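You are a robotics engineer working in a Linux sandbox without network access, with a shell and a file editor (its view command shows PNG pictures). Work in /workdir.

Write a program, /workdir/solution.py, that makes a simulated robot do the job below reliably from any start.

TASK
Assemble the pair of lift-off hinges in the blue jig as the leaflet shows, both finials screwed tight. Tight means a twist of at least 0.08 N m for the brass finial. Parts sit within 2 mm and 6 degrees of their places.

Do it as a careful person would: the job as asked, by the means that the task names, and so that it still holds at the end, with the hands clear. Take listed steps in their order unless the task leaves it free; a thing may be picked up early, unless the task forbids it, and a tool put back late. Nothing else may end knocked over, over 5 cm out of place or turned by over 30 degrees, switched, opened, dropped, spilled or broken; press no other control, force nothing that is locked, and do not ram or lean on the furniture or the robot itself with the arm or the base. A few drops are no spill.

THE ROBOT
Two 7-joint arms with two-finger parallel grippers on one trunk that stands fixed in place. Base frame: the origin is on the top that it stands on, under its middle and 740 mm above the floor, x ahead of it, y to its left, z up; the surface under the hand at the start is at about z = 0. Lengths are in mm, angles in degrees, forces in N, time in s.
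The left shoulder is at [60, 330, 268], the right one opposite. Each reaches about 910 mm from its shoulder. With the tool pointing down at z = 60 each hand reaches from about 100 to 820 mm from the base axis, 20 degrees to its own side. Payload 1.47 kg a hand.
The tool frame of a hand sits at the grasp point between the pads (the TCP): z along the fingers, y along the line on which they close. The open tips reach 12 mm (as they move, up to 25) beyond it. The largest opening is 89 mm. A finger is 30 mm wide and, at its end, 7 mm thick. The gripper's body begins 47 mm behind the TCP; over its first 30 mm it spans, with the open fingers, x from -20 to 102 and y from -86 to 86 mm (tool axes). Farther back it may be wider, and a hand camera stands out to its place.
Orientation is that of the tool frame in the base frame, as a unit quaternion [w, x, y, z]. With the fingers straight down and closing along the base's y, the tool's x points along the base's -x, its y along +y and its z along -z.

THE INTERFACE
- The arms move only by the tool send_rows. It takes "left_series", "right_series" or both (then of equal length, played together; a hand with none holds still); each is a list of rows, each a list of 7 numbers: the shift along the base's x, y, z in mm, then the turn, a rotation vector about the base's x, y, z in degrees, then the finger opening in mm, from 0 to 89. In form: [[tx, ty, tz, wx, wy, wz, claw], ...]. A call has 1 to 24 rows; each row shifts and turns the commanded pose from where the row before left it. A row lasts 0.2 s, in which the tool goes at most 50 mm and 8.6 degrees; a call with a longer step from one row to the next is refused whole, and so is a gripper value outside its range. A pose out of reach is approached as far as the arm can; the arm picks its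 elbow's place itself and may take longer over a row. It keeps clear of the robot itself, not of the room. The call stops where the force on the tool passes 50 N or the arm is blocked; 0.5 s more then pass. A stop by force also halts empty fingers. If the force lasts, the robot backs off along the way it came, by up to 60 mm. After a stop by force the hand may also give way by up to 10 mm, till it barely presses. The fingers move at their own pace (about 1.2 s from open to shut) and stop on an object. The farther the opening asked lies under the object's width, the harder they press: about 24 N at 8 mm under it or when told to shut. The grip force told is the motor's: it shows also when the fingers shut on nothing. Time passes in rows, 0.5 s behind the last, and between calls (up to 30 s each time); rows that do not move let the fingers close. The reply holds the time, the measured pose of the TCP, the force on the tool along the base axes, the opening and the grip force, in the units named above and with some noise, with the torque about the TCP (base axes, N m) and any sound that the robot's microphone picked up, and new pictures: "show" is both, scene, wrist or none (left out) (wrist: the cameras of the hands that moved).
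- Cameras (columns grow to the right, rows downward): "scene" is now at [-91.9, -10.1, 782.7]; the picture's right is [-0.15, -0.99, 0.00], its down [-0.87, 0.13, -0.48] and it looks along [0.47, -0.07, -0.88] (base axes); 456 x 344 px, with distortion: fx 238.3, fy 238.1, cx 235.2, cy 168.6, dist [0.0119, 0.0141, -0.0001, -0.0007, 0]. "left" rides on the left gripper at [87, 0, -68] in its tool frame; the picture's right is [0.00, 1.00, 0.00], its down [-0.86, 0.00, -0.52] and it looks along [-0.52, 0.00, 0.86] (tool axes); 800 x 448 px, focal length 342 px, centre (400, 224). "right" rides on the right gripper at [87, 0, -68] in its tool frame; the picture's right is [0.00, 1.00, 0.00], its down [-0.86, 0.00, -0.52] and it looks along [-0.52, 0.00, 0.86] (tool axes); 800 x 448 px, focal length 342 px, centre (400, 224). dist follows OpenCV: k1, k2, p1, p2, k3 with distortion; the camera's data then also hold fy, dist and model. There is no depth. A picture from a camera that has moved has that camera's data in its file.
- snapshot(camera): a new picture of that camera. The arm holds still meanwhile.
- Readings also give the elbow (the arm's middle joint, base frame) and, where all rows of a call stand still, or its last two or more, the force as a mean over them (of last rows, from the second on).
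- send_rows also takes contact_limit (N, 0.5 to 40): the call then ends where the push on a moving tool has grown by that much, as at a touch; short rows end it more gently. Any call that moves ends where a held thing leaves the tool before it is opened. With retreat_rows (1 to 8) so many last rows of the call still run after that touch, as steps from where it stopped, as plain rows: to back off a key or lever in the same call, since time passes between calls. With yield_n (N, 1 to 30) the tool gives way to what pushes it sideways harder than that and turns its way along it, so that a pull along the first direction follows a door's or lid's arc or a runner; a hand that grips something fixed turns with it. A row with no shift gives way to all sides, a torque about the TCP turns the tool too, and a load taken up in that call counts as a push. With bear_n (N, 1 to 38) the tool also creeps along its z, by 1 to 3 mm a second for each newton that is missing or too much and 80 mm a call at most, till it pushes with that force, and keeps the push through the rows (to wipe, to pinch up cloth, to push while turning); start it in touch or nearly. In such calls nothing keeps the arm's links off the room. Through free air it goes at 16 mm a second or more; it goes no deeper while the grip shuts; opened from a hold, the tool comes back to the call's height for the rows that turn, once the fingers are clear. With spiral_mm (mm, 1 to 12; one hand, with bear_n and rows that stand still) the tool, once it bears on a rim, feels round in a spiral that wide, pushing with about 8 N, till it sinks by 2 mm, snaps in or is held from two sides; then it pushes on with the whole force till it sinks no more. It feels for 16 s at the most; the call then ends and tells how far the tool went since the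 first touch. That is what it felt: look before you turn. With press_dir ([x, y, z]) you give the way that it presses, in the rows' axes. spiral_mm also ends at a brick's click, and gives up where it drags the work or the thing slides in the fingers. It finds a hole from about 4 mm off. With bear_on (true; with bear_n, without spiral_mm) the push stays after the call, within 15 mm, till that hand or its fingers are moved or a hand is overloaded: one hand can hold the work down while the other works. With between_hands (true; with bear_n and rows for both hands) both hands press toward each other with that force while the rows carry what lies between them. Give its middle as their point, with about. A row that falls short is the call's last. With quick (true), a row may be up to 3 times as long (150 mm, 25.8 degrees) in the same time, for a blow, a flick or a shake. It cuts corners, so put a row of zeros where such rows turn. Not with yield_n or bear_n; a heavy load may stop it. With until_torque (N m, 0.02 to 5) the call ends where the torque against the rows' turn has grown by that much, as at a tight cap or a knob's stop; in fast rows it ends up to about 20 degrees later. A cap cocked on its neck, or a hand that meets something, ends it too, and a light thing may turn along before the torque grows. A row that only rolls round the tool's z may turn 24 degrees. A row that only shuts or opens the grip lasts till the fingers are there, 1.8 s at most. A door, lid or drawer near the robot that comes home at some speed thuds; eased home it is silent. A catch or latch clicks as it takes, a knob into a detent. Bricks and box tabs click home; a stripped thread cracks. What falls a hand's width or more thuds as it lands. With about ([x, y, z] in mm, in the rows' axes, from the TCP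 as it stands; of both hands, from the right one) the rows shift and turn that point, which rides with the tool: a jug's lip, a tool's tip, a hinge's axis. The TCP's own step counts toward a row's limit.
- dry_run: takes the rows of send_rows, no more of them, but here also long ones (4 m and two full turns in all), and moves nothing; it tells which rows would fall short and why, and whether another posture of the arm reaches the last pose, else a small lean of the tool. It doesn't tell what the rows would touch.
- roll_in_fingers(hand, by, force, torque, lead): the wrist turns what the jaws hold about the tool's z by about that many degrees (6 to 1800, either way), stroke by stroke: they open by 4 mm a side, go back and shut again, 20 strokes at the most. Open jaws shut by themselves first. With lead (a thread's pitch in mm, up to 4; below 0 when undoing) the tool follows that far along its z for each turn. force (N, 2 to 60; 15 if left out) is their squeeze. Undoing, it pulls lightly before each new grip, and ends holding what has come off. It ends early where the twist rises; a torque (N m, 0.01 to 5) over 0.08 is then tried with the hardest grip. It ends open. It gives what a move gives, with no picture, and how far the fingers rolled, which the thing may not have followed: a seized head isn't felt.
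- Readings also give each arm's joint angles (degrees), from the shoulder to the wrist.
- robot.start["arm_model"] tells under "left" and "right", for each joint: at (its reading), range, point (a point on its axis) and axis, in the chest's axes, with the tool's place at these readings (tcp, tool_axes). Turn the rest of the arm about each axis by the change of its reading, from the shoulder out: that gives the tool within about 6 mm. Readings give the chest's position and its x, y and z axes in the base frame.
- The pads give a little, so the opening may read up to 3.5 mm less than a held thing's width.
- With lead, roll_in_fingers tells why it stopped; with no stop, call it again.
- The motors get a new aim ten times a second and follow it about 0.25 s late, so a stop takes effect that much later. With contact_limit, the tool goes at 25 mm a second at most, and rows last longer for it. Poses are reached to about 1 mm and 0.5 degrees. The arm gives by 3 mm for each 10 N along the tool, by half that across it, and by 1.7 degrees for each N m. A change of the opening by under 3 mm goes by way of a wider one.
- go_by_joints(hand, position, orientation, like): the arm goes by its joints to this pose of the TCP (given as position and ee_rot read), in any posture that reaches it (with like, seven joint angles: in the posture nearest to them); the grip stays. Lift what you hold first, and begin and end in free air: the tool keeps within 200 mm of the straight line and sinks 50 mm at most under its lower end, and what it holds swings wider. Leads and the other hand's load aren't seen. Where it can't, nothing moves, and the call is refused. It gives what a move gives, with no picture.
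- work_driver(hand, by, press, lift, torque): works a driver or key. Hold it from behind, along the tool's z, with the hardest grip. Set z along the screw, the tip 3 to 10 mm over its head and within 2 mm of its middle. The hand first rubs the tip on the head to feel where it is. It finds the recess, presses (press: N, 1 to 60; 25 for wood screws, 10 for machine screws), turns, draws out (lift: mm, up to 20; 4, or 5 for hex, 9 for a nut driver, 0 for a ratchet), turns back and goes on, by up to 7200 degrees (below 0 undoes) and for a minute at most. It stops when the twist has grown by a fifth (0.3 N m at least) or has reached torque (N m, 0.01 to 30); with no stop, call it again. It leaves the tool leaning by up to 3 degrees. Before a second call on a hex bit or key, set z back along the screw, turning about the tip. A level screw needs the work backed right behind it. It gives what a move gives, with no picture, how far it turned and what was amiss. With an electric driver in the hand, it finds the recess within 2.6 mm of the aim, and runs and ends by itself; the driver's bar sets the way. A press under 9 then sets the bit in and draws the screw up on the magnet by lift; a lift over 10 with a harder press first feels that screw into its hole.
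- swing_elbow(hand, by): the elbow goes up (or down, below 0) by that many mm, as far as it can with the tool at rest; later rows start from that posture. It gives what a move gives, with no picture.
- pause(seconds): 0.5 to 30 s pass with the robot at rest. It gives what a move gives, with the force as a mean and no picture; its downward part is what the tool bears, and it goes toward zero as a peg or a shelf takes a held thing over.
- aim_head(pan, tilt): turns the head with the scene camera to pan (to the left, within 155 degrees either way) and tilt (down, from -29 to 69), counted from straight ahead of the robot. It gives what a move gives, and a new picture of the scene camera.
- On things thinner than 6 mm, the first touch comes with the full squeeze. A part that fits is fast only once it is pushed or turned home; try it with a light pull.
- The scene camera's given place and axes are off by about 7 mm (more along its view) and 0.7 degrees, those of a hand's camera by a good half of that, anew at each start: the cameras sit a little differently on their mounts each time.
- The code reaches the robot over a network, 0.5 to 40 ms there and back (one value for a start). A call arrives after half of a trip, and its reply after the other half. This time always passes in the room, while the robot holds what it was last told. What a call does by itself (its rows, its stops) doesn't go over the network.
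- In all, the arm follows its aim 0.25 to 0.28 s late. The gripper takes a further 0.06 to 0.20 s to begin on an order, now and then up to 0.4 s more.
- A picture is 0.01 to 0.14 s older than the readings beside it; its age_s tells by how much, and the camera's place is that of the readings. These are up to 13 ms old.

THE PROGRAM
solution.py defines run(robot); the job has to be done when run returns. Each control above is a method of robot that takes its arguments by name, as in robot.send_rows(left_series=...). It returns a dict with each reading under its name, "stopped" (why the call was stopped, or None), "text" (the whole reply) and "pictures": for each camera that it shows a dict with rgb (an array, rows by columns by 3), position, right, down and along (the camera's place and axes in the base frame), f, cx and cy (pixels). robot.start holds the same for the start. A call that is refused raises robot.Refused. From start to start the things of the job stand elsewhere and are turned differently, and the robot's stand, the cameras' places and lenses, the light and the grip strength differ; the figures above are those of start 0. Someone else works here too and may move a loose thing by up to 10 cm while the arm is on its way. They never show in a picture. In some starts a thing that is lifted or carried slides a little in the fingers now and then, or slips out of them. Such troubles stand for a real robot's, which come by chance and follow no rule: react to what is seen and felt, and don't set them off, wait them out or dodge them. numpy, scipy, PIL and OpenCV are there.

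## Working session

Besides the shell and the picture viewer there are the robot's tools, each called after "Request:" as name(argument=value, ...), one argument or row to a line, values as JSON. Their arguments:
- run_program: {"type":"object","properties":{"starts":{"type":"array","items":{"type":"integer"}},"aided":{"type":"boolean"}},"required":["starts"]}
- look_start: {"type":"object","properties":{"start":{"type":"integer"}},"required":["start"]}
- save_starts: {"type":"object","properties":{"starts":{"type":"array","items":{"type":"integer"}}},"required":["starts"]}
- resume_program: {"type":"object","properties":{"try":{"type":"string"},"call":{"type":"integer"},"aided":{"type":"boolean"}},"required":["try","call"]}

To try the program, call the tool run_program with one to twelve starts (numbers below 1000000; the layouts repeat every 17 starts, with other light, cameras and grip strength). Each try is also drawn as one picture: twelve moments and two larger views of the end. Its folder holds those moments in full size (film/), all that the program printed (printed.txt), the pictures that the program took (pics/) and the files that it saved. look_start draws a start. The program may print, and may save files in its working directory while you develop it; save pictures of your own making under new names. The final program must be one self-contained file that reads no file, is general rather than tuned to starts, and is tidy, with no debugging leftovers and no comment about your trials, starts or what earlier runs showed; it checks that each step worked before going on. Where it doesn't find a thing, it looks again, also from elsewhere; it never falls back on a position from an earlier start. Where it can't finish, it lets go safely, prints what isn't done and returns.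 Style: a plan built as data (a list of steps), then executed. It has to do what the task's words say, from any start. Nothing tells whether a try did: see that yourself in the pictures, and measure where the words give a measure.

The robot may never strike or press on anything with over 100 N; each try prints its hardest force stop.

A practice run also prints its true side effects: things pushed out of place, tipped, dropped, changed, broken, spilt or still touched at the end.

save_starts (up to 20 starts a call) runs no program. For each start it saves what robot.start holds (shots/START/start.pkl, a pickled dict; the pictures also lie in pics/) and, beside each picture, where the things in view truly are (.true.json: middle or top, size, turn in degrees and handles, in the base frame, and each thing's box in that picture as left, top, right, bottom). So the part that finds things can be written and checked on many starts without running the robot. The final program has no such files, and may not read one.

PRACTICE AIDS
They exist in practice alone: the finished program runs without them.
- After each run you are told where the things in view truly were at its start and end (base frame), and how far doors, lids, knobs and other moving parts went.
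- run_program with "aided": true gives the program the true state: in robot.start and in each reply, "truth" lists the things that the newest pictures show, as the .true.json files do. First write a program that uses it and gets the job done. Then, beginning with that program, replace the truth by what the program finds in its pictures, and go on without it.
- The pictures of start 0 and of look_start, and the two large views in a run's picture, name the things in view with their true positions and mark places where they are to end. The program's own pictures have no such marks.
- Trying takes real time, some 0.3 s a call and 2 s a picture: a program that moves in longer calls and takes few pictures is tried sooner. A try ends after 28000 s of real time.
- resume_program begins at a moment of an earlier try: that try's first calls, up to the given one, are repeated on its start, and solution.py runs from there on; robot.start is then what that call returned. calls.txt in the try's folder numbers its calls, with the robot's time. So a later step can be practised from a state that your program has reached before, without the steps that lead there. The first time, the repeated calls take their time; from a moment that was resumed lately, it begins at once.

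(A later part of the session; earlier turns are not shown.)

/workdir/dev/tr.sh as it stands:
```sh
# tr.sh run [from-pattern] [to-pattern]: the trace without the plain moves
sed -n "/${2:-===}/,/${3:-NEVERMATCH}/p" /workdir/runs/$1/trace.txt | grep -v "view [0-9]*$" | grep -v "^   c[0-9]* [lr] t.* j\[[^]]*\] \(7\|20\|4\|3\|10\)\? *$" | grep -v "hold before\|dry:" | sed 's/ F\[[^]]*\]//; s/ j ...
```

```bash
cd /workdir; grep -h "final" runs/027_start*/trace.txt | grep -v "frame\|ring" | cut -c1-150; echo; grep -n "force\b\|50 N\|blocked" runs/027_start10/trace.txt | cut -c1-330; W=190 sh dev/tr.sh 027_start10 "=== seat \['right door" "=== screw" | grep -v "judge\|spot" | head -70
```

```text
  final left door leaf off [1.1 0.2 0.6] d[0.  1.1 0.2] sup 0.61 | true [330.0, -20.0, 60.0] yaw -89.0 tilt 0
  final left finial off [1.1 0.4 0.2] d[0.  1.1 0.4] sup 0.74 | true [330.0, -4.0, 118.0] yaw -29.0 tilt 0 (0.8s)
  final right door leaf off [1.  0.6 0.8] d[ 0.6 -0.8  0.6] sup 0.62 | true [330.0, -121.0, 60.0] yaw 91.0 tilt 0
  final right finial off [1.  0.2 0.3] d[ 0.5 -0.8  0.2] sup 0.61 | true [330.0, -137.0, 118.0] yaw -156.0 tilt 0 (0.8s)
  final left door leaf off [ 0.7 -0.1  0.8] d[ 0.1  0.7 -0.1] sup 0.74 | true [280.0, 81.0, 60.0] yaw -89.0 tilt 0
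  final left finial off [0.8 0.3 0.4] d[-0.1  0.8  0.3] sup 0.77 | true [280.0, 97.0, 118.0] yaw 107.0 tilt 0 (0.6s)
  final right door leaf off [0.  0.5 0.7] d[ 0.  -0.   0.5] sup 0.59 | true [280.0, -20.0, 60.0] yaw 91.0 tilt 0
  final right finial off [0.9 0.  0.4] d[0.8 0.1 0. ] sup 0.61 | true [280.0, -36.0, 118.0] yaw 52.0 tilt 0 (0.6s)
  final left door leaf off [0.8 0.7 0.4] d[0.  0.8 0.7] sup 0.81 | true [330.0, 31.0, 60.0] yaw -89.0 tilt 0
  final left finial off [0.9 0.7 0.2] d[-0.1  0.9  0.7] sup 0.73 | true [330.0, 47.0, 118.0] yaw 72.0 tilt 0 (0.8s)
  final right door leaf off [0.7 0.4 0.9] d[ 0.2 -0.6  0.4] sup 0.71 | true [330.0, -71.0, 60.0] yaw 91.0 tilt 0
  final right finial off [0.8 0.7 0.3] d[ 0.2 -0.8  0.7] sup 0.66 | true [330.0, -87.0, 118.0] yaw -153.0 tilt 0 (0.9s)
  final left door leaf off [0.9 0.2 1. ] d[0.1 0.9 0.2] sup 0.67 | true [330.0, -19.0, 60.0] yaw -89.0 tilt 0
  final left finial off [1.  0.3 0.5] d[0.1 1.  0.3] sup 0.77 | true [330.0, -3.0, 118.0] yaw -133.0 tilt 0 (0.5s)
  final right door leaf off [0.8 0.4 0.6] d[0.8 0.1 0.4] sup 0.78 | true [331.0, -120.0, 60.0] yaw 91.0 tilt 1
  final right finial off [1.9 0.6 0.5] d[1.8 0.4 0.6] sup 0.72 | true [332.0, -136.0, 118.0] yaw -155.0 tilt 1 (0.6s)

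601:   c486 l t718.0 n7 p[267.7  -9.4  57.1] y132 l13 e[  0.8  -3.7 -29.9] F[-5.6, 5.5, 20.7] w20.4 j[-8, 3, 65, 153, -27, 15, 33] 20 stopped in row 2 (left hand): the force on the tool passed its limit at 50 N (the readings are from after the stop); the commanded pose is now the measured one {'stops so far': '1, the hardest at 
602:   c487 l t719.6 n1 p[267.6  -8.9  56.8] y132 l13 e[-0.1  0.5 -0.3] F[-0.4, -0.4, -0.3] w34.3 j[-8, 3, 65, 153, -27, 15, 33]  {'stops so far': '1, the hardest at 50 N'}
604:   c488 l t721.1 n4 p[267.   -5.6 153.7] y132 l13 e[-0.7  3.8 -3. ] F[0.4, 0.3, 0.0] w34.3 j[13, -23, 49, 150, 20, 36, -2]  {'stops so far': '1, the hardest at 50 N'}
605:   c489 l t723.0 n1 p[267.3  -5.6 153.7] y132 l13 e[-0.4  3.8 -3. ] F[0.2, 1.2, 0.3] w88.7 j[13, -23, 49, 150, 20, 36, -2]  {'stops so far': '1, the hardest at 50 N'}
606:   c491 l t726.2 n13 p[240.9 402.  278.4] y91 l25 e[ 0.8  7.  -1.6] F[-0.7, 0.1, -0.1] w88.7 j[14, -65, -39, 147, -10, 93, -94]  {'stops so far': '1, the hardest at 50 N'}
608:   c494 l t728.7 n9 p[285.2 184.8 172.8] y50 l12 e[-0.2  6.7 -2.2] F[0.9, 0.4, 1.1] w88.7 j[47, -39, -22, 159, -2, 60, -99]  {'stops so far': '1, the hardest at 50 N'}
610:   c497 l t731.9 n13 p[289.6 277.5 166.3] y136 l10 e[ 1.6  4.  -3.7] F[0.9, 0.4, -0.3] w88.7 j[14, -58, -6, 172, 0, 57, -34]  {'stops so far': '1, the hardest at 50 N'}
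612:   c500 l t734.1 n8 p[269.6 237.5 276.5] y181 l15 e[-1.1  7.7 -3.5] F[0.6, -0.3, -0.7] w88.7 j[6, -69, 16, 158, 11, 76, 13]  {'stops so far': '1, the hardest at 50 N'}
614:   c503 l t736.2 n7 p[210.   84.3 255.8] y215 l15 e[-2.7  6.6 -4.2] F[0.9, 0.5, -0.1] w88.7 j[-2, -64, 50, 142, 31, 85, 62]  {'stops so far': '1, the hardest at 50 N'}
616:   c506 l t738.4 n8 p[246.2 294.  184.6] y255 l20 e[-2.1  8.5 -5.4] F[0.8, 0.0, -0.6] w88.7 j[-15, -76, 43, 167, 23, 80, 72] the left arm fell short of its aim {'stops so far': '1, the hardest at 50 N'}
618:   c509 l t743.7 n23 p[281.8 455.7 322.2] y90 l0 e[ 1.8 -4.   2.2] F[-0.9, 0.1, 0.1] w88.7 j[19, -54, -29, 137, -23, 94, -90]  {'stops so far': '1, the hardest at 50 N'}
619:   c511 r t745.5 n6 p[ 241.8 -333.1  279.4] y90 l25 e[ 2.2  2.4 -0.6] F[0.6, -0.3, 0.4] w88.9 j[22, -71, -32, 153, -6, 90, -81]  {'stops so far': '1, the hardest at 50 N'}
621:   c514 r t748.0 n9 p[ 285.8 -119.2  173.5] y50 l12 e[ 0.7 -0.6 -1.5] F[-0.3, 0.0, 0.7] w88.9 j[57, -30, -21, 153, 2, 55, -93]  {'stops so far': '1, the hardest at 50 N'}
623:   c517 r t751.2 n13 p[ 268.4 -211.7  168.6] y135 l10 e[ 1.4  2.3 -1.4] F[0.3, 0.9, 0.1] w88.9 j[28, -58, 0, 172, 3, 56, -19]  {'stops so far': '1, the hardest at 50 N'}
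625:   c520 r t753.5 n8 p[ 219.6 -167.7  278. ] y180 l15 e[ 1.7  2.5 -2. ] F[0.6, -0.1, -0.8] w88.9 j[21, -70, 23, 156, 14, 79, 31]  {'stops so far': '1, the hardest at 50 N'}
627:   c523 r t755.5 n7 p[212.5 -17.3 258.5] y215 l15 e[-0.1  0.9 -1.5] F[-0.1, 0.4, 0.7] w88.9 j[-1, -49, 57, 133, 25, 78, 75]  {'stops so far': '1, the hardest at 50 N'}
629:   c526 r t757.8 n8 p[ 246.3 -220.9  188.7] y255 l20 e[-1.4  5.1 -1.3] F[0.2, 0.6, -0.2] w88.9 j[-7, -65, 48, 159, 23, 79, 88]  {'stops so far': '1, the hardest at 50 N'}
641:   c529 r t793.0 n23 p[ 279.8 -400.6  317.7] y90 l0 e[-0.2 -0.3 -2.3] F[0.4, -0.3, 0.6] w88.9 j[30, -59, -27, 140, -23, 96, -76]  {'stops so far': '1, the hardest at 50 N'}
642:   c531 l t794.2 n1 p[281.8 455.6 322.2] y90 l0 e[ 1.8 -4.1  2.2] F[0.1, -0.6, 0.2] w62.1 j[19, -54, -29, 137, -23, 94, -90]  {'stops so far': '1, the hardest at 50 N'}
643:   c532 l t798.1 n16 p[199.4   4.1  73.4] y39 l5 e[-1.1 -1.6  4.1] F[0.5, -0.3, -0.1] w62.1 j[50, -4, 18, 150, -6, 36, -67]  {'stops so far': '1, the hardest at 50 N'}
647:   c534 l t800.1 n6 p[200.6   1.8  42.6] y39 l5 e[ 0.2 -3.3  0.3] F[-0.4, -0.6, 0.1] w62.1 j[50, 2, 18, 151, -10, 30, -63] 7  {'stops so far': '1, the hardest at 50 N'}
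648:   c535 l t801.3 n3 p[203.    4.5  30.6] y39 l5 e[ 2.6 -0.6  0.3] F[-0.1, -1.0, 0.4] w62.1 j[49, 4, 18, 151, -13, 27, -62] 7  {'stops so far': '1, the hardest at 50 N'}
649:   c536 l t803.5 n7 p[202.4   4.3  22. ] y39 l5 e[ 2.  -0.8  1.7] F[-1.0, -0.3, 0.9] w62.1 j[50, 6, 17, 151, -15, 26, -60] 6 TOUCH {'stops so far': '1, the hardest at 50 N'}
650:   c537 l t804.3 n1 p[202.2   4.3  23. ] y39 l5 e[-0.2  0.  -0.6] F[-0.4, -0.3, 0.4] w62.1 j[50, 6, 17, 151, -15, 26, -60]  {'stops so far': '1, the hardest at 50 N'}
652:   c538 l t806.1 n1 p[201.6   4.5  24.3] y39 l5 e[-0.8  0.2  0.7] F[-1.1, 2.0, 3.8] w48.9 j[50, 5, 18, 151, -15, 26, -60]  {'stops so far': '1, the hardest at 50 N'}
653:   c539 l t808.0 n7 p[201.7   5.6  58.5] y39 l5 e[-0.7  1.3 -0.1] F[-0.8, -0.1, -1.3] w48.9 j[50, -2, 19, 151, -8, 32, -66] 20  {'stops so far': '1, the hardest at 50 N'}
655:   c541 l t813.2 n18 p[126.5  43.4  55.4] y128 l12 e[-1.5  0.5  0.6] F[0.3, -0.4, -1.0] w48.9 j[46, -13, 28, 162, 34, 34, -8]  {'stops so far': '1, the hardest at 50 N'}
656:   c542 l t814.8 n5 p[127.   43.3  37.4] y128 l12 e[-1.   0.4  1.6] F[0.1, 0.3, -1.7] w48.9 j[46, -8, 28, 162, 34, 29, -9] 3  {'stops so far': '1, the hardest at 50 N'}
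657:   c543 l t817.2 n16 p[128.   42.   29.7] y128 l12 e[ 0.  -0.9  9.9] F[0.9, 0.1, 0.0] w48.9 j[46, -6, 28, 162, 34, 27, -9] 2.5 TOUCH {'stops so far': '1, the hardest at 50 N'}
658:   c544 l t818.3 n1 p[128.   42.   29.6] y128 l12 e[ 0.   0.  -0.1] F[-0.6, 0.5, -0.2] w63.1 j[46, -6, 28, 162, 34, 27, -9]  {'stops so far': '1, the hardest at 50 N'}
659:   c545 l t820.2 n7 p[127.5  43.   66.1] y128 l12 e[-0.5  1.   1.4] F[0.5, 0.3, -0.3] w63.1 j[46, -15, 27, 162, 33, 37, -7] 7  {'stops so far': '1, the hardest at 50 N'}
661:   c546 l t821.6 n4 p[128.8  45.2 158.3] y128 l12 e[0.8 3.2 1.3] F[0.3, 0.2, 0.9] w63.1 j[45, -32, 23, 156, 28, 59, -3]  {'stops so far': '1, the hardest at 50 N'}
662:   c547 l t823.1 n1 p[128.9  45.  158.5] y128 l12 e[0.9 3.  1.5] F[0.2, 0.8, -0.4] w88.7 j[45, -32, 23, 156, 28, 60, -3]  {'stops so far': '1, the hardest at 50 N'}
663:   c549 l t825.1 n6 p[126.6  87.9 101.7] y120 l15 e[0.7 1.9 1.7] F[0.4, -0.4, 0.0] w88.7 j[42, -22, 30, 156, 16, 59, 0]  {'stops so far': '1, the hardest at 50 N'}
665:   c552 l t829.0 n16 p[121.5  76.8  99.5] y210 l15 e[-1.4  2.1 -0.5] F[-0.4, 0.0, 0.2] w88.7 j[33, -38, 37, 168, 48, 54, 62]  {'stops so far': '1, the hardest at 50 N'}
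667:   c556 l t835.6 n27 p[150.1  93.2  98.2] y30 l0 e[-2.5  1.3 -1.8] F[0.7, -0.1, -0.4] w88.7 j[64, -32, 6, 169, 5, 43, -84]  {'stops so far': '1, the hardest at 50 N'}
673:   c559 l t839.0 n1 p[150.2  93.2  98.1] y30 l0 e[-2.4  1.3 -1.9] F[0.2, 0.9, 0.4] w43.2 j[64, -32, 6, 169, 5, 43, -84]  {'stops so far': '1, the hardest at 50 N'}
674:   c561 l t846.2 n29 p[133.8  98.4  70.3] y225 l0 e[-1.7  2.   0.9] F[0.3, 0.3, 0.2] w43.2 j[32, -40, 51, 170, 44, 46, 86]  {'stops so far': '1, the hardest at 50 N'}
678:   c563 l t848.4 n6 p[134.   97.8  41.4] y225 l0 e[-1.7  1.8 -1. ] F[-0.1, 0.1, -0.7] w43.2 j[38, -26, 46, 172, 37, 31, 92] 7  {'stops so far': '1, the hardest at 50 N'}
679:   c564 l t849.5 n3 p[135.1  96.1  30.2] y225 l0 e[-0.6  0.1 -0.2] F[0.2, 0.0, 0.1] w43.2 j[36, -21, 47, 172, 36, 27, 92] 7  {'stops so far': '1, the hardest at 50 N'}
680:   c565 l t851.4 n7 p[135.2  95.4  23.8] y224 l0 e[-0.5 -0.6  3.4] F[-0.5, 1.1, 2.0] w43.2 j[36, -18, 47, 172, 34, 24, 94] 6 TOUCH {'stops so far': '1, the hardest at 50 N'}
681:   c566 l t852.1 n1 p[135.3  95.5  24.9] y224 l0 e[0.1 0.1 0.4] F[0.6, -0.2, 0.1] w43.2 j[36, -18, 47, 172, 34, 24, 94]  {'stops so far': '1, the hardest at 50 N'}
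683:   c567 l t853.3 n1 p[135.4  95.3  25.1] y224 l0 e[ 0.2 -0.1  0.6] F[-0.1, 0.0, 0.7] w31.2 j[36, -18, 47, 172, 34, 24, 94]  {'stops so far': '1, the hardest at 50 N'}
684:   c568 l t855.2 n7 p[137.   95.5  58.2] y224 l0 e[ 1.8  0.1 -1.3] F[0.2, 0.3, -0.5] w31.2 j[39, -30, 42, 171, 34, 37, 93] 20  {'stops so far': '1, the hardest at 50 N'}
686:   c571 l t858.3 n11 p[359.7  25.4 227. ] y230 l45 e[-0.7  0.6 -0.6] F[0.5, 0.3, -1.8] w31.2 j[26, -1, -2, 125, 44, 76, 55]  {'stops so far': '1, the hardest at 50 N'}
687:   c572 r t859.8 n1 p[ 279.8 -400.5  317.5] y90 l0 e[-0.2 -0.2 -2.5] F[0.1, -0.2, -0.5] w24.4 j[30, -59, -27, 140, -23, 96, -76]  {'stops so far': '1, the hardest at 50 N'}
688:   c574 r t864.2 n19 p[272.1 -76.  325.1] y211 l45 e[-1.8 -2.9 -1.5] F[-0.4, -0.4, 0.1] w24.4 j[13, -76, 28, 164, 53, 52, 43]  {'stops so far': '1, the hardest at 50 N'}
693:   c577 l t865.6 n1 p[359.4  25.4 226.9] y230 l45 e[-1.   0.6 -0.7] F[0.2, -0.6, -1.9] w31.2 j[26, -1, -2, 125, 44, 76, 55]  {'stops so far': '1, the hardest at 50 N'}
694:   c578 r t867.0 n4 p[296.4 -51.2 289.3] y211 l46 e[-0.9 -2.8 -2.7] F[-0.4, -0.2, -0.1] w24.4 j[14, -64, 36, 164, 64, 39, 36]  {'stops so far': '1, the hardest at 50 N'}
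699:   c581 l t868.6 n1 p[359.4  25.4 227. ] y230 l45 e[-1.   0.6 -0.6] F[0.3, -0.6, -1.7] w31.2 j[26, -1, -2, 125, 44, 76, 55]  {'stops so far': '1, the hardest at 50 N'}
700:   c582 r t870.2 n5 p[304.8 -38.8 277.4] y211 l46 e[-1.  -1.6 -0.4] F[-0.2, -0.4, 0.5] w24.4 j[13, -59, 40, 163, 68, 34, 34] 7  {'stops so far': '1, the hardest at 50 N'}
701:   c583 r t872.1 n7 p[318.3 -21.2 256.1] y211 l46 e[-1.3 -0.5 -0.7] F[0.1, -0.7, -0.1] w24.4 j[12, -49, 44, 161, 75, 26, 28] 7  {'stops so far': '1, the hardest at 50 N'}
703:   c584 r t873.5 n1 p[318.4 -20.7 256.4] y211 l46 e[-1.2  0.  -0.4] F[0.9, 3.0, 1.3] w3.1 j[12, -49, 44, 160, 75, 26, 28]  {'stops so far': '1, the hardest at 50 N'}
704:   c585 l t874.6 n1 p[360.   26.1 226.7] y230 l45 e[-0.4  1.3 -0.9] F[0.8, 0.2, 0.0] w45.2 j[26, -1, -2, 125, 44, 76, 55]  {'stops so far': '1, the hardest at 50 N'}
705:   c586 l t876.2 n5 p[387.3  57.8 271.6] y230 l45 e[-0.3  0.6  1.4] F[-0.5, 0.3, -0.3] w45.2 j[22, -1, -4, 118, 41, 85, 56]  {'stops so far': '1, the hardest at 50 N'}
710:   c589 l t878.4 n1 p[387.1  57.4 271.2] y230 l45 e[-0.5  0.2  1. ] F[0.8, 0.1, -0.3] w88.7 j[22, 0, -4, 117, 41, 85, 56]  {'stops so far': '1, the hardest at 50 N'}
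711:   c591 l t883.3 n21 p[279.3 459.5 320.6] y90 l0 e[-0.7 -0.2  0.6] F[-0.3, -0.4, -0.9] w88.7 j[25, -58, -32, 136, -27, 96, -87]  {'stops so far': '1, the hardest at 50 N'}
713:   c593 r t886.5 n13 p[279.3 -12.3 171.4] y270 l0 e[-0.8 -2.7 -1.6] F[0.3, -0.5, -0.5] w2.9 j[-24, -43, 71, 136, 43, 68, 111]  {'stops so far': '1, the hardest at 50 N'}
719:   c595 r t887.7 n3 p[279.7  -7.3 158.4] y270 l0 e[-0.5 -0.4 -1.6] F[-0.1, 0.3, -0.2] w2.9 j[-26, -42, 74, 136, 44, 66, 111] 7  {'stops so far': '1, the hardest at 50 N'}
720:   c596 r t888.7 n2 p[281.1  -6.4 150. ] y270 l0 e[0.9 0.5 0. ] F[-0.6, -0.2, -0.1] w2.9 j[-27, -42, 76, 137, 45, 64, 111] 7  {'stops so far': '1, the hardest at 50 N'}
721:   c597 r t889.6 n2 p[280.7  -9.9 146.4] y270 l0 e[0.5 0.  0.4] F[-0.2, -0.7, 0.8] w2.9 j[-26, -42, 76, 138, 45, 64, 111] 7  {'stops so far': '1, the hardest at 50 N'}
722:   c598 r t891.4 n6 p[280.7 -10.2 134.9] y270 l0 e[ 0.5 -0.3 -0.1] F[0.0, -0.1, 0.4] w2.9 j[-28, -41, 78, 138, 46, 62, 110] 10  {'stops so far': '1, the hardest at 50 N'}
723:   c599 r t893.9 n10 p[280.4 -10.3 108.7] y270 l0 e[ 0.4 -0.4  1.2] F[-1.0, -0.3, 2.0] w2.9 j[-30, -41, 83, 140, 49, 58, 109] 10  {'stops so far': '1, the hardest at 50 N'}
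725:   c600 r t895.0 n1 p[280.3 -10.2 107.6] y270 l0 e[ 0.3 -0.3  0.1] F[-0.7, -0.9, 0.1] w17.0 j[-31, -41, 83, 140, 50, 58, 109]  {'stops so far': '1, the hardest at 50 N'}
726:   c601 r t896.6 n5 p[280.9 -10.8 173.8] y270 l0 e[ 0.9 -0.9  1.3] F[0.3, 0.5, -0.3] w17.0 j[-24, -42, 71, 136, 43, 68, 111]  {'stops so far': '1, the hardest at 50 N'}
732:   c604 r t898.8 n1 p[280.8 -10.8 173.3] y270 l0 e[ 0.8 -0.9  0.8] F[-0.1, -0.3, -0.7] w33.9 j[-24, -42, 71, 136, 43, 68, 111]  {'stops so far': '1, the hardest at 50 N'}
733:   c605 r t904.3 n24 p[103.4 -70.9  78.1] y105 l0 e[-2.5 -0.6 -0.3] F[0.1, -0.6, 1.1] w33.9 j[40, -34, 48, 167, 37, 44, -22]  {'stops so far': '1, the hardest at 50 N'}
737:   c607 r t906.3 n6 p[105.1 -71.8  51.6] y105 l0 e[-0.9 -1.   0.2] F[-0.4, 0.1, 0.6] w33.9 j[38, -26, 52, 168, 38, 35, -22] 7  {'stops so far': '1, the hardest at 50 N'}
738:   c608 r t907.4 n3 p[106.  -69.8  38.2] y105 l0 e[ 0.   1.  -1.2] F[-0.1, 0.0, -0.6] w33.9 j[36, -21, 54, 168, 38, 30, -21] 7  {'stops so far': '1, the hardest at 50 N'}
739:   c609 r t908.8 n4 p[106.2 -70.3  32.7] y105 l0 e[ 0.3  0.5 -0.7] F[-0.4, 0.1, -0.3] w33.9 j[34, -20, 55, 169, 37, 28, -21] 6  {'stops so far': '1, the hardest at 50 N'}
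741:   c610 r t910.1 n1 p[106.7 -70.3  32.6] y105 l0 e[ 0.8  0.5 -0.8] F[0.0, -0.8, -0.4] w16.8 j[34, -19, 55, 169, 37, 28, -21]  {'stops so far': '1, the hardest at 50 N'}
745:   c612 r t912.1 n7 p[106.4 -70.3  68.6] y105 l0 e[0.5 0.5 0.2] F[0.7, -0.3, -0.2] w16.8 j[39, -31, 49, 168, 37, 40, -22] 20  {'stops so far': '1, the hardest at 50 N'}
747:   c614 r t914.9 n11 p[281.   96.5 172.9] y90 l0 e[ 1.1 -0.5  0.7] F[-0.4, 0.4, 0.0] w16.8 j[19, 8, 45, 120, -7, 55, -22]  {'stops so far': '1, the hardest at 50 N'}
753:   c616 r t916.2 n3 p[281.3  98.4 159.7] y90 l0 e[0.9 0.9 0.5] F[-0.8, 0.0, -0.7] w16.8 j[20, 10, 44, 120, -8, 53, -21] 7  {'stops so far': '1, the hardest at 50 N'}
754:   c617 r t917.3 n3 p[281.4  97.1 148.4] y90 l0 e[ 1.  -0.4 -0.8] F[0.7, -0.9, -0.4] w16.8 j[20, 10, 44, 121, -9, 51, -20] 7  {'stops so far': '1, the hardest at 50 N'}
< truncated lines 94-114 >
...-1.6] w88.6 j[21, -23, 26, 147, 0, 64, -44]  {'stops so far': '1, the hardest at 50 N'}
799:   c654 l t1057.8 n14 p[248.   96.3 164.3] y180 l15 e[-0.  -0.4 -0.7] F[-0.5, -0.3, -0.6] w88.6 j[9, -24, 33, 146, 24, 68, 27]  {'stops so far': '1, the hardest at 50 N'}
808:   c657 l t1062.5 n14 p[281.6 461.  317.9] y90 l0 e[ 1.6  1.3 -2.1] F[0.1, -0.4, -0.5] w88.6 j[16, -53, -29, 137, -22, 92, -93]  {'stops so far': '1, the hardest at 50 N'}
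809:   c659 r t1064.1 n1 p[ 281.4 -400.2  320.9] y90 l0 e[1.4 0.1 0.9] F[-1.0, -0.5, 0.9] w33.6 j[46, -66, -32, 138, -30, 103, -66]  {'stops so far': '1, the hardest at 50 N'}
810:   c661 r t1070.4 n26 p[ 429.3 -302.    72.1] y251 l60 e[2.9 0.9 0.4] F[-0.7, -0.1, 1.0] w33.6 j[14, 16, 20, 141, -68, 73, 157]  {'stops so far': '1, the hardest at 50 N'}
814:   c663 r t1072.4 n6 p[ 428.3 -302.7   44.8] y251 l60 e[2.3 0.5 0.1] F[-0.2, -0.4, 0.6] w33.6 j[15, 21, 19, 140, -70, 72, 161] 7  {'stops so far': '1, the hardest at 50 N'}
815:   c664 r t1073.5 n3 p[ 426.4 -305.1   33.2] y251 l60 e[ 0.4 -1.9  0.5] F[0.2, -1.0, -1.2] w33.6 j[15, 23, 18, 140, -72, 72, 163] 7  {'stops so far': '1, the hardest at 50 N'}
816:   c665 r t1075.5 n7 p[ 427.4 -303.3   25.4] y251 l60 e[ 1.4 -0.1  2.7] F[0.8, -0.2, 0.8] w33.6 j[15, 25, 18, 139, -72, 72, 164] 6 TOUCH {'stops so far': '1, the hardest at 50 N'}
817:   c666 r t1076.3 n1 p[ 426.3 -303.4   25.3] y251 l60 e[-1.1 -0.1 -0.4] F[-0.3, 0.1, 0.3] w33.6 j[15, 25, 18, 139, -72, 72, 164]  {'stops so far': '1, the hardest at 50 N'}
819:   c667 r t1077.6 n1 p[ 426.3 -303.2   25.5] y251 l60 e[-1.1  0.1 -0.2] F[-0.6, 0.1, 1.5] w17.0 j[16, 25, 18, 139, -72, 72, 164]  {'stops so far': '1, the hardest at 50 N'}
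820:   c668 r t1079.6 n7 p[ 426.3 -304.1   60.3] y251 l60 e[-1.1 -0.8 -0.4] F[-0.5, 0.4, -0.7] w17.0 j[15, 18, 19, 141, -69, 72, 159] 20  {'stops so far': '1, the hardest at 50 N'}
822:   c670 r t1085.7 n24 p[ 441.6 -306.6   56.5] y131 l30 e[ 0.7  0.8 -0.6] F[-0.4, 0.2, 0.0] w17.0 j[6, 18, 7, 124, -21, 64, -22]  {'stops so far': '1, the hardest at 50 N'}
823:   c671 r t1087.2 n5 p[ 439.4 -305.9   38.1] y131 l30 e[-1.5  1.5  0. ] F[-0.1, 0.3, -0.1] w17.0 j[7, 20, 6, 125, -22, 62, -21] 3  {'stops so far': '1, the hardest at 50 N'}
824:   c672 r t1089.5 n16 p[ 440.3 -306.3   31.8] y131 l30 e[-0.6  1.1  9.7] F[-0.5, 0.5, 0.7] w17.0 j[7, 21, 6, 125, -22, 61, -21] 2.5 TOUCH {'stops so far': '1, the hardest at 50 N'}
825:   c673 r t1090.7 n1 p[ 439.2 -306.4   31.9] y131 l30 e[-1.1 -0.1  0.1] F[0.7, 0.8, -0.9] w30.9 j[7, 21, 6, 125, -22, 61, -21]  {'stops so far': '1, the hardest at 50 N'}
826:   c674 r t1092.6 n7 p[ 439.6 -307.2   68.9] y131 l30 e[-0.7 -0.9  2.1] F[0.0, -1.0, -0.1] w30.9 j[6, 16, 7, 124, -21, 66, -23] 7  {'stops so far': '1, the hardest at 50 N'}
828:   c675 r t1094.2 n5 p[ 441.6 -307.8  179.2] y131 l30 e[ 1.3 -1.5  0.3] F[0.6, 1.0, -0.4] w30.2 j[6, 6, 7, 118, -18, 82, -29]  {'stops so far': '1, the hardest at 50 N'}
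829:   c676 r t1095.9 n1 p[ 441.8 -307.7  179.1] y131 l30 e[ 1.5 -1.4  0.2] F[-0.4, 0.2, 0.1] w88.5 j[6, 6, 7, 118, -18, 82, -29]  {'stops so far': '1, the hardest at 50 N'}
830:   c678 r t1098.7 n10 p[ 429.  -320.2   98.5] y180 l15 e[ 0.9 -1.1 -1.5] F[0.1, 0.1, 0.2] w88.5 j[0, 4, 1, 134, 0, 57, 1]  {'stops so far': '1, the hardest at 50 N'}
832:   c681 r t1102.7 n16 p[ 428.8 -321.7   99.6] y90 l15 e[-0.3 -1.5 -0.4] F[0.3, -0.4, -0.5] w88.5 j[6, -5, 2, 146, -22, 43, -66]  {'stops so far': '1, the hardest at 50 N'}
834:   c685 r t1109.3 n27 p[ 429.  -321.3   96.7] y270 l15 e[-0.1 -3.2 -3.3] F[0.4, 0.0, 0.4] w88.5 j[-10, -5, 5, 147, 23, 42, 67]  {'stops so far': '1, the hardest at 50 N'}
840:   c688 r t1112.4 n1 p[ 428.4 -321.2   96. ] y270 l15 e[-0.7 -3.1 -4. ] F[-0.4, 0.1, -0.8] w34.2 j[-10, -5, 5, 147, 23, 42, 67]  {'stops so far': '1, the hardest at 50 N'}
841:   c689 r t1116.8 n19 p[ 430.7 -319.    78.4] y165 l0 e[ 1.5  0.7 -0.4] F[-0.4, -0.8, 0.1] w34.2 j[0, -3, 1, 148, 0, 35, -14]  {'stops so far': '1, the hardest at 50 N'}
845:   c691 r t1118.7 n6 p[ 430.1 -320.    52.7] y165 l0 e[ 1.3 -0.4  0.9] F[0.5, 0.3, 0.1] w34.2 j[0, 1, 1, 149, 0, 30, -14] 7  {'stops so far': '1, the hardest at 50 N'}
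846:   c692 r t1119.8 n3 p[ 427.5 -318.7   39.5] y165 l0 e[-1.3  0.9 -0.3] F[-0.5, -0.3, -0.2] w34.2 j[0, 3, 1, 150, 0, 27, -13] 7  {'stops so far': '1, the hardest at 50 N'}
847:   c693 r t1121.2 n4 p[ 427.2 -319.6   34.3] y165 l0 e[-1.6 -0.1  0.5] F[-0.3, -0.2, 0.5] w34.2 j[0, 4, 1, 150, -1, 26, -12] 6  {'stops so far': '1, the hardest at 50 N'}
849:   c694 r t1122.5 n1 p[ 427.2 -319.6   34.2] y165 l0 e[-1.6 -0.1  0.4] F[-0.3, 0.0, -0.1] w16.7 j[0, 4, 1, 150, -1, 26, -12]  {'stops so far': '1, the hardest at 50 N'}
853:   c696 r t1124.5 n7 p[ 428.4 -320.8   68. ] y165 l0 e[-0.4 -1.3 -0.8] F[0.5, 0.0, 0.0] w16.7 j[0, -2, 1, 149, 0, 33, -13] 20  {'stops so far': '1, the hardest at 50 N'}
855:   c698 r t1127.9 n14 p[279.5 -37.6 172.5] y90 l0 e[-0.3  0.  -0.9] F[0.5, 0.2, -0.6] w16.7 j[32, -17, 20, 143, 7, 53, -43]  {'stops so far': '1, the hardest at 50 N'}
861:   c700 r t1129.2 n3 p[279.8 -38.6 160.3] y90 l0 e[-0.3 -0.5 -0.1] F[-0.2, -0.2, -0.4] w16.7 j[32, -16, 20, 144, 7, 51, -43] 7  {'stops so far': '1, the hardest at 50 N'}
862:   c701 r t1130.2 n2 p[278.3 -38.9 150.5] y90 l0 e[-1.8 -0.8  0.1] F[-0.1, 0.4, 0.0] w16.7 j[32, -15, 21, 146, 7, 49, -42] 7  {'stops so far': '1, the hardest at 50 N'}
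863:   c702 r t1130.9 n1 p[280.1 -39.7 146.8] y90 l0 e[ 0.  -1.6  0.4] F[-0.3, 0.6, -0.5] w16.7 j[32, -14, 20, 146, 7, 48, -43] 7  {'stops so far': '1, the hardest at 50 N'}
864:   c703 r t1132.7 n12 p[280.8 -37.4 143.5] y90 l0 e[0.7 0.7 8.1] F[0.7, -0.6, 0.3] w16.7 j[32, -14, 20, 145, 7, 48, -43] 5 TOUCH {'stops so far': '1, the hardest at 50 N'}
866:   roll 704 {'stopped': None, 'time': 1172.9, 'stops so far': '1, the hardest at 50 N', 'fingers rolled': 720.0, 'strokes': 5} [280.1, -36.2, 141.2]
867:   roll 705 {'stopped': 'the twist at the wrist rose to the torque asked for', 'time': 1218.1, 'stops so far': '1, the hardest at 50 N', 'fingers rolled': 540.0, 'strokes': 5} [280.7, -36.7, 140.1]
868:   c706 r t1219.3 n3 p[279.4 -36.3 186. ] y216 l1 e[-1.3  0.4  0.9] F[-0.9, 0.3, -0.3] w25.4 j[17, -20, 34, 141, 13, 57, 79]  {'stops so far': '1, the hardest at 50 N'}
870:   c707 r t1220.8 n1 p[279.9 -35.9 185.3] y216 l1 e[-0.8  0.8  0.2] F[-0.9, 0.3, 0.6] w88.8 j[17, -20, 35, 141, 13, 57, 79]  {'stops so far': '1, the hardest at 50 N'}
871:   c709 r t1223.8 n11 p[235.4 -61.4 164.7] y150 l20 e[-0.4  0.8 -0.3] F[0.5, 0.7, 0.5] w88.8 j[40, -41, 26, 167, 11, 35, 24]  {'stops so far': '1, the hardest at 50 N'}
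873:   c712 r t1227.2 n14 p[272.2 -23.3 231.2] y60 l15 e[-1.2 -0.   1.2] F[-0.3, -0.7, 0.2] w88.8 j[47, -13, 15, 129, -10, 72, -55]  {'stops so far': '1, the hardest at 50 N'}
875:   c715 r t1232.3 n22 p[293.5 -43.7 230. ] y210 l15 e[-0.2 -0.1 -0. ] F[0.3, -0.7, -0.5] w88.8 j[26, -16, 15, 133, 20, 70, 62]  {'stops so far': '1, the hardest at 50 N'}
883:   c718 r t1237.7 n18 p[ 277.3 -398.8  319.1] y90 l0 e[-2.7  1.5 -0.9] F[0.5, -0.6, 0.9] w88.8 j[38, -63, -29, 139, -26, 99, -71]  {'stops so far': '1, the hardest at 50 N'}
884:   c720 l t1241.3 n15 p[240.3  97.   97.9] y180 l0 e[ 2.2  0.6 -2.1] F[-0.2, 0.2, 0.7] w88.6 j[6, -31, 50, 160, 34, 46, 28]  {'stops so far': '1, the hardest at 50 N'}
886:   c723 l t1245.0 n15 p[281.1  84.2 162. ] y90 l15 e[ 1.2  0.6 -3. ] F[0.4, 0.6, 0.2] w88.6 j[13, -16, 39, 140, 1, 64, -40]  {'stops so far': '1, the hardest at 50 N'}
888:   c726 l t1248.4 n14 p[268.6  97.2 163.4] y0 l15 e[ 1.6  0.8 -1.6] F[-0.5, 0.1, 1.3] w88.6 j[37, -35, 18, 162, -2, 44, -126]  {'stops so far': '1, the hardest at 50 N'}
895:   c729 l t1252.2 n14 p[281.  460.  316.2] y90 l0 e[ 1.   0.3 -3.8] F[-0.2, 0.8, 1.0] w88.6 j[-6, -47, -16, 139, -12, 87, -106]  {'stops so far': '1, the hardest at 50 N'}
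896:   c731 r t1256.5 n18 p[289.  -41.7 165.2] y210 l15 e[-2.1  1.1  0.2] F[-0.3, 0.1, -1.0] w88.8 j[30, -12, 13, 140, 20, 58, 61]  {'stops so far': '1, the hardest at 50 N'}
898:   c734 r t1260.8 n18 p[277.4 -23.8 164.8] y90 l15 e[-2.6 -0.3 -0.2] F[0.3, -0.2, 0.1] w88.8 j[40, -4, 18, 130, -7, 66, -28]  {'stops so far': '1, the hardest at 50 N'}
900:   c737 r t1264.2 n14 p[264.4 -37.3 163.5] y360 l15 e[-2.7 -0.9 -1.5] F[-0.2, 0.9, -0.6] w88.8 j[50, -22, 11, 153, -13, 43, -110]  {'stops so far': '1, the hardest at 50 N'}
907:   c740 r t1267.9 n14 p[ 278.2 -402.5  319. ] y90 l0 e[-1.8 -2.2 -1. ] F[0.0, -0.1, -0.2] w88.8 j[14, -54, -19, 141, -15, 92, -88]  {'stops so far': '1, the hardest at 50 N'}
=== seat ['right door leaf'] c388 real 498
- take
 approach right use 1 cost 0.2 open 44 stroke None room 7.0 
 c399 r t609.5 n7 p[205.1 43.8 23.9] y100 l0 e[ 1. -1.1 2.9] w43.1 6 TOUCH 
 clasp right use 1 cost 0.18 hold [25. 23.8 16.7] r[ 62.4 -73.4 -62.3]
- hand_over
!! seat: the right door leaf has slipped out of the right hand
- find right door leaf
 recognise False door leaf mid [280.3 20.8 10. ] tilt 43.2 az 143 | true [244, 11, 23] yaw 43.0 tilt 103 
 recognise True door leaf mid [243.7 11. 22.7] tilt 102.2 az 129 | true [244, 11, 23] yaw 43.0 tilt 103 
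 hinge aside [ 0.1 -0. 0. ] 
 recognise True door leaf mid [243.6 10.7 22.9] tilt 102.5 az 129 | true [244, 11, 23] yaw 43.0 tilt 103 
- take
 approach left use 1 cost 0.4 open 44 stroke None room 3.6 
 c483 l t715.0 n7 p[266.9 -5.7 51.3] y132 l13 e[0.6 0.4 3.7] w43.7 6 TOUCH 
 clasp left use 1 cost 0.38 hold [15.9 24.4 24.8] r[ 78.8 -61.2 -75.9]
 c486 l t718.0 n7 p[267.7 -9.4 57.1] y132 l13 e[ 0.8 -3.7 -29.9] w20.4 20 stopped in row 2 (left hand): the force on the tool passed its limit at 50 N (the readings are from after the stop);
 c487 l t719.6 n1 p[267.6 -8.9 56.8] y132 l13 e[-0.1 0.5 -0.3] w34.3 {'stops so far': '1, the hardest at 50 N'}
!! seat: the part does not come free
 c488 l t721.1 n4 p[267. -5.6 153.7] y132 l13 e[-0.7 3.8 -3. ] w34.3 {'stops so far': '1, the hardest at 50 N'}
 c489 l t723.0 n1 p[267.3 -5.6 153.7] y132 l13 e[-0.4 3.8 -3. ] w88.7 {'stops so far': '1, the hardest at 50 N'}
 c491 l t726.2 n13 p[240.9 402. 278.4] y91 l25 e[ 0.8 7. -1.6] w88.7 {'stops so far': '1, the hardest at 50 N'}
 c494 l t728.7 n9 p[285.2 184.8 172.8] y50 l12 e[-0.2 6.7 -2.2] w88.7 {'stops so far': '1, the hardest at 50 N'}
 c497 l t731.9 n13 p[289.6 277.5 166.3] y136 l10 e[ 1.6 4. -3.7] w88.7 {'stops so far': '1, the hardest at 50 N'}
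 c500 l t734.1 n8 p[269.6 237.5 276.5] y181 l15 e[-1.1 7.7 -3.5] w88.7 {'stops so far': '1, the hardest at 50 N'}
 c503 l t736.2 n7 p[210. 84.3 255.8] y215 l15 e[-2.7 6.6 -4.2] w88.7 {'stops so far': '1, the hardest at 50 N'}
 c506 l t738.4 n8 p[246.2 294. 184.6] y255 l20 e[-2.1 8.5 -5.4] w88.7 the left arm fell short of its aim {'stops so far': '1, the hardest at 50 N'}
 c509 l t743.7 n23 p[281.8 455.7 322.2] y90 l0 e[ 1.8 -4. 2.2] w88.7 {'stops so far': '1, the hardest at 50 N'}
 c511 r t745.5 n6 p[ 241.8 -333.1 279.4] y90 l25 e[ 2.2 2.4 -0.6] w88.9 {'stops so far': '1, the hardest at 50 N'}
 c514 r t748.0 n9 p[ 285.8 -119.2 173.5] y50 l12 e[ 0.7 -0.6 -1.5] w88.9 {'stops so far': '1, the hardest at 50 N'}
 c517 r t751.2 n13 p[ 268.4 -211.7 168.6] y135 l10 e[ 1.4 2.3 -1.4] w88.9 {'stops so far': '1, the hardest at 50 N'}
 c520 r t753.5 n8 p[ 219.6 -167.7 278. ] y180 l15 e[ 1.7 2.5 -2. ] w88.9 {'stops so far': '1, the hardest at 50 N'}
 c523 r t755.5 n7 p[212.5 -17.3 258.5] y215 l15 e[-0.1 0.9 -1.5] w88.9 {'stops so far': '1, the hardest at 50 N'}
 c526 r t757.8 n8 p[ 246.3 -220.9 188.7] y255 l20 e[-1.4 5.1 -1.3] w88.9 {'stops so far': '1, the hardest at 50 N'}
 recognise True door leaf mid [238.3 3.4 22. ] tilt 101.5 az 129 | true [238, 3, 22] yaw 42.0 tilt 102 
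 recognise True finial mid [105.7 -70.2 12.7] tilt 0.2 az -37 | true [106, -70, 13] yaw -89.0 tilt 0 
 recognise True finial mid [ 432.7 -320.7 8.5] tilt 90.0 az 110 | true [433, -321, 9] yaw 20.0 tilt 90 
- take
 c529 r t793.0 n23 p[ 279.8 -400.6 317.7] y90 l0 e[-0.2 -0.3 -2.3] w88.9 {'stops so far': '1, the hardest at 50 N'}
 c531 l t794.2 n1 p[281.8 455.6 322.2] y90 l0 e[ 1.8 -4.1 2.2] w62.1 {'stops so far': '1, the hardest at 50 N'}
 c532 l t798.1 n16 p[199.4 4.1 73.4] y39 l5 e[-1.1 -1.6 4.1] w62.1 {'stops so far': '1, the hardest at 50 N'}
 approach left use 3 cost 2.7 open 62 stroke None room 6.0 
 c534 l t800.1 n6 p[200.6 1.8 42.6] y39 l5 e[ 0.2 -3.3 0.3] w62.1 7 {'stops so far': '1, the hardest at 50 N'}
 c535 l t801.3 n3 p[203. 4.5 30.6] y39 l5 e[ 2.6 -0.6 0.3] w62.1 7 {'stops so far': '1, the hardest at 50 N'}
 c536 l t803.5 n7 p[202.4 4.3 22. ] y39 l5 e[ 2. -0.8 1.7] w62.1 6 TOUCH {'stops so far': '1, the hardest at 50 N'}
 c537 l t804.3 n1 p[202.2 4.3 23. ] y39 l5 e[-0.2 0. -0.6] w62.1 {'stops so far': '1, the hardest at 50 N'}
 clasp left use 3 cost 2.65 hold [-12.7 -75.4 -2.9] r[ -7.3 109.2 133.3]
 c538 l t806.1 n1 p[201.6 4.5 24.3] y39 l5 e[-0.8 0.2 0.7] w48.9 {'stops so far': '1, the hardest at 50 N'}
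 c539 l t808.0 n7 p[201.7 5.6 58.5] y39 l5 e[-0.7 1.3 -0.1] w48.9 20 {'stops so far': '1, the hardest at 50 N'}
- set_down
 c541 l t813.2 n18 p[126.5 43.4 55.4] y128 l12 e[-1.5 0.5 0.6] w48.9 {'stops so far': '1, the hardest at 50 N'}
 c542 l t814.8 n5 p[127. 43.3 37.4] y128 l12 e[-1. 0.4 1.6] w48.9 3 {'stops so far': '1, the hardest at 50 N'}
 c543 l t817.2 n16 p[128. 42. 29.7] y128 l12 e[ 0. -0.9 9.9] w48.9 2.5 TOUCH {'stops so far': '1, the hardest at 50 N'}
 c544 l t818.3 n1 p[128. 42. 29.6] y128 l12 e[ 0. 0. -0.1] w63.1 {'stops so far': '1, the hardest at 50 N'}
 c545 l t820.2 n7 p[127.5 43. 66.1] y128 l12 e[-0.5 1. 1.4] w63.1 7 {'stops so far': '1, the hardest at 50 N'}
- find right door leaf
 c546 l t821.6 n4 p[128.8 45.2 158.3] y128 l12 e[0.8 3.2 1.3] w63.1 {'stops so far': '1, the hardest at 50 N'}
 c547 l t823.1 n1 p[128.9 45. 158.5] y128 l12 e[0.9 3. 1.5] w88.7 {'stops so far': '1, the hardest at 50 N'}
 c549 l t825.1 n6 p[126.6 87.9 101.7] y120 l15 e[0.7 1.9 1.7] w88.7 {'stops so far': '1, the hardest at 50 N'}
 c552 l t829.0 n16 p[121.5 76.8 99.5] y210 l15 e[-1.4 2.1 -0.5] w88.7 {'stops so far': '1, the hardest at 50 N'}
 c556 l t835.6 n27 p[150.1 93.2 98.2] y30 l0 e[-2.5 1.3 -1.8] w88.7 {'stops so far': '1, the hardest at 50 N'}
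 recognise True door leaf mid [128.9 78.8 5.1] tilt 89.9 az -136 | true [129, 79, 5] yaw 134.0 tilt 90 
- take
 c559 l t839.0 n1 p[150.2 93.2 98.1] y30 l0 e[-2.4 1.3 -1.9] w43.2 {'stops so far': '1, the hardest at 50 N'}
 c561 l t846.2 n29 p[133.8 98.4 70.3] y225 l0 e[-1.7 2. 0.9] w43.2 {'stops so far': '1, the hardest at 50 N'}
 approach left use 1 cost 0.3 open 44 stroke None room 8.0 
 c563 l t848.4 n6 p[134. 97.8 41.4] y225 l0 e[-1.7 1.8 -1. ] w43.2 7 {'stops so far': '1, the hardest at 50 N'}
 c564 l t849.5 n3 p[135.1 96.1 30.2] y225 l0 e[-0.6 0.1 -0.2] w43.2 7 {'stops so far': '1, the hardest at 50 N'}
 c565 l t851.4 n7 p[135.2 95.4 23.8] y224 l0 e[-0.5 -0.6 3.4] w43.2 6 TOUCH {'stops so far': '1, the hardest at 50 N'}
 c566 l t852.1 n1 p[135.3 95.5 24.9] y224 l0 e[0.1 0.1 0.4] w43.2 {'stops so far': '1, the hardest at 50 N'}
```

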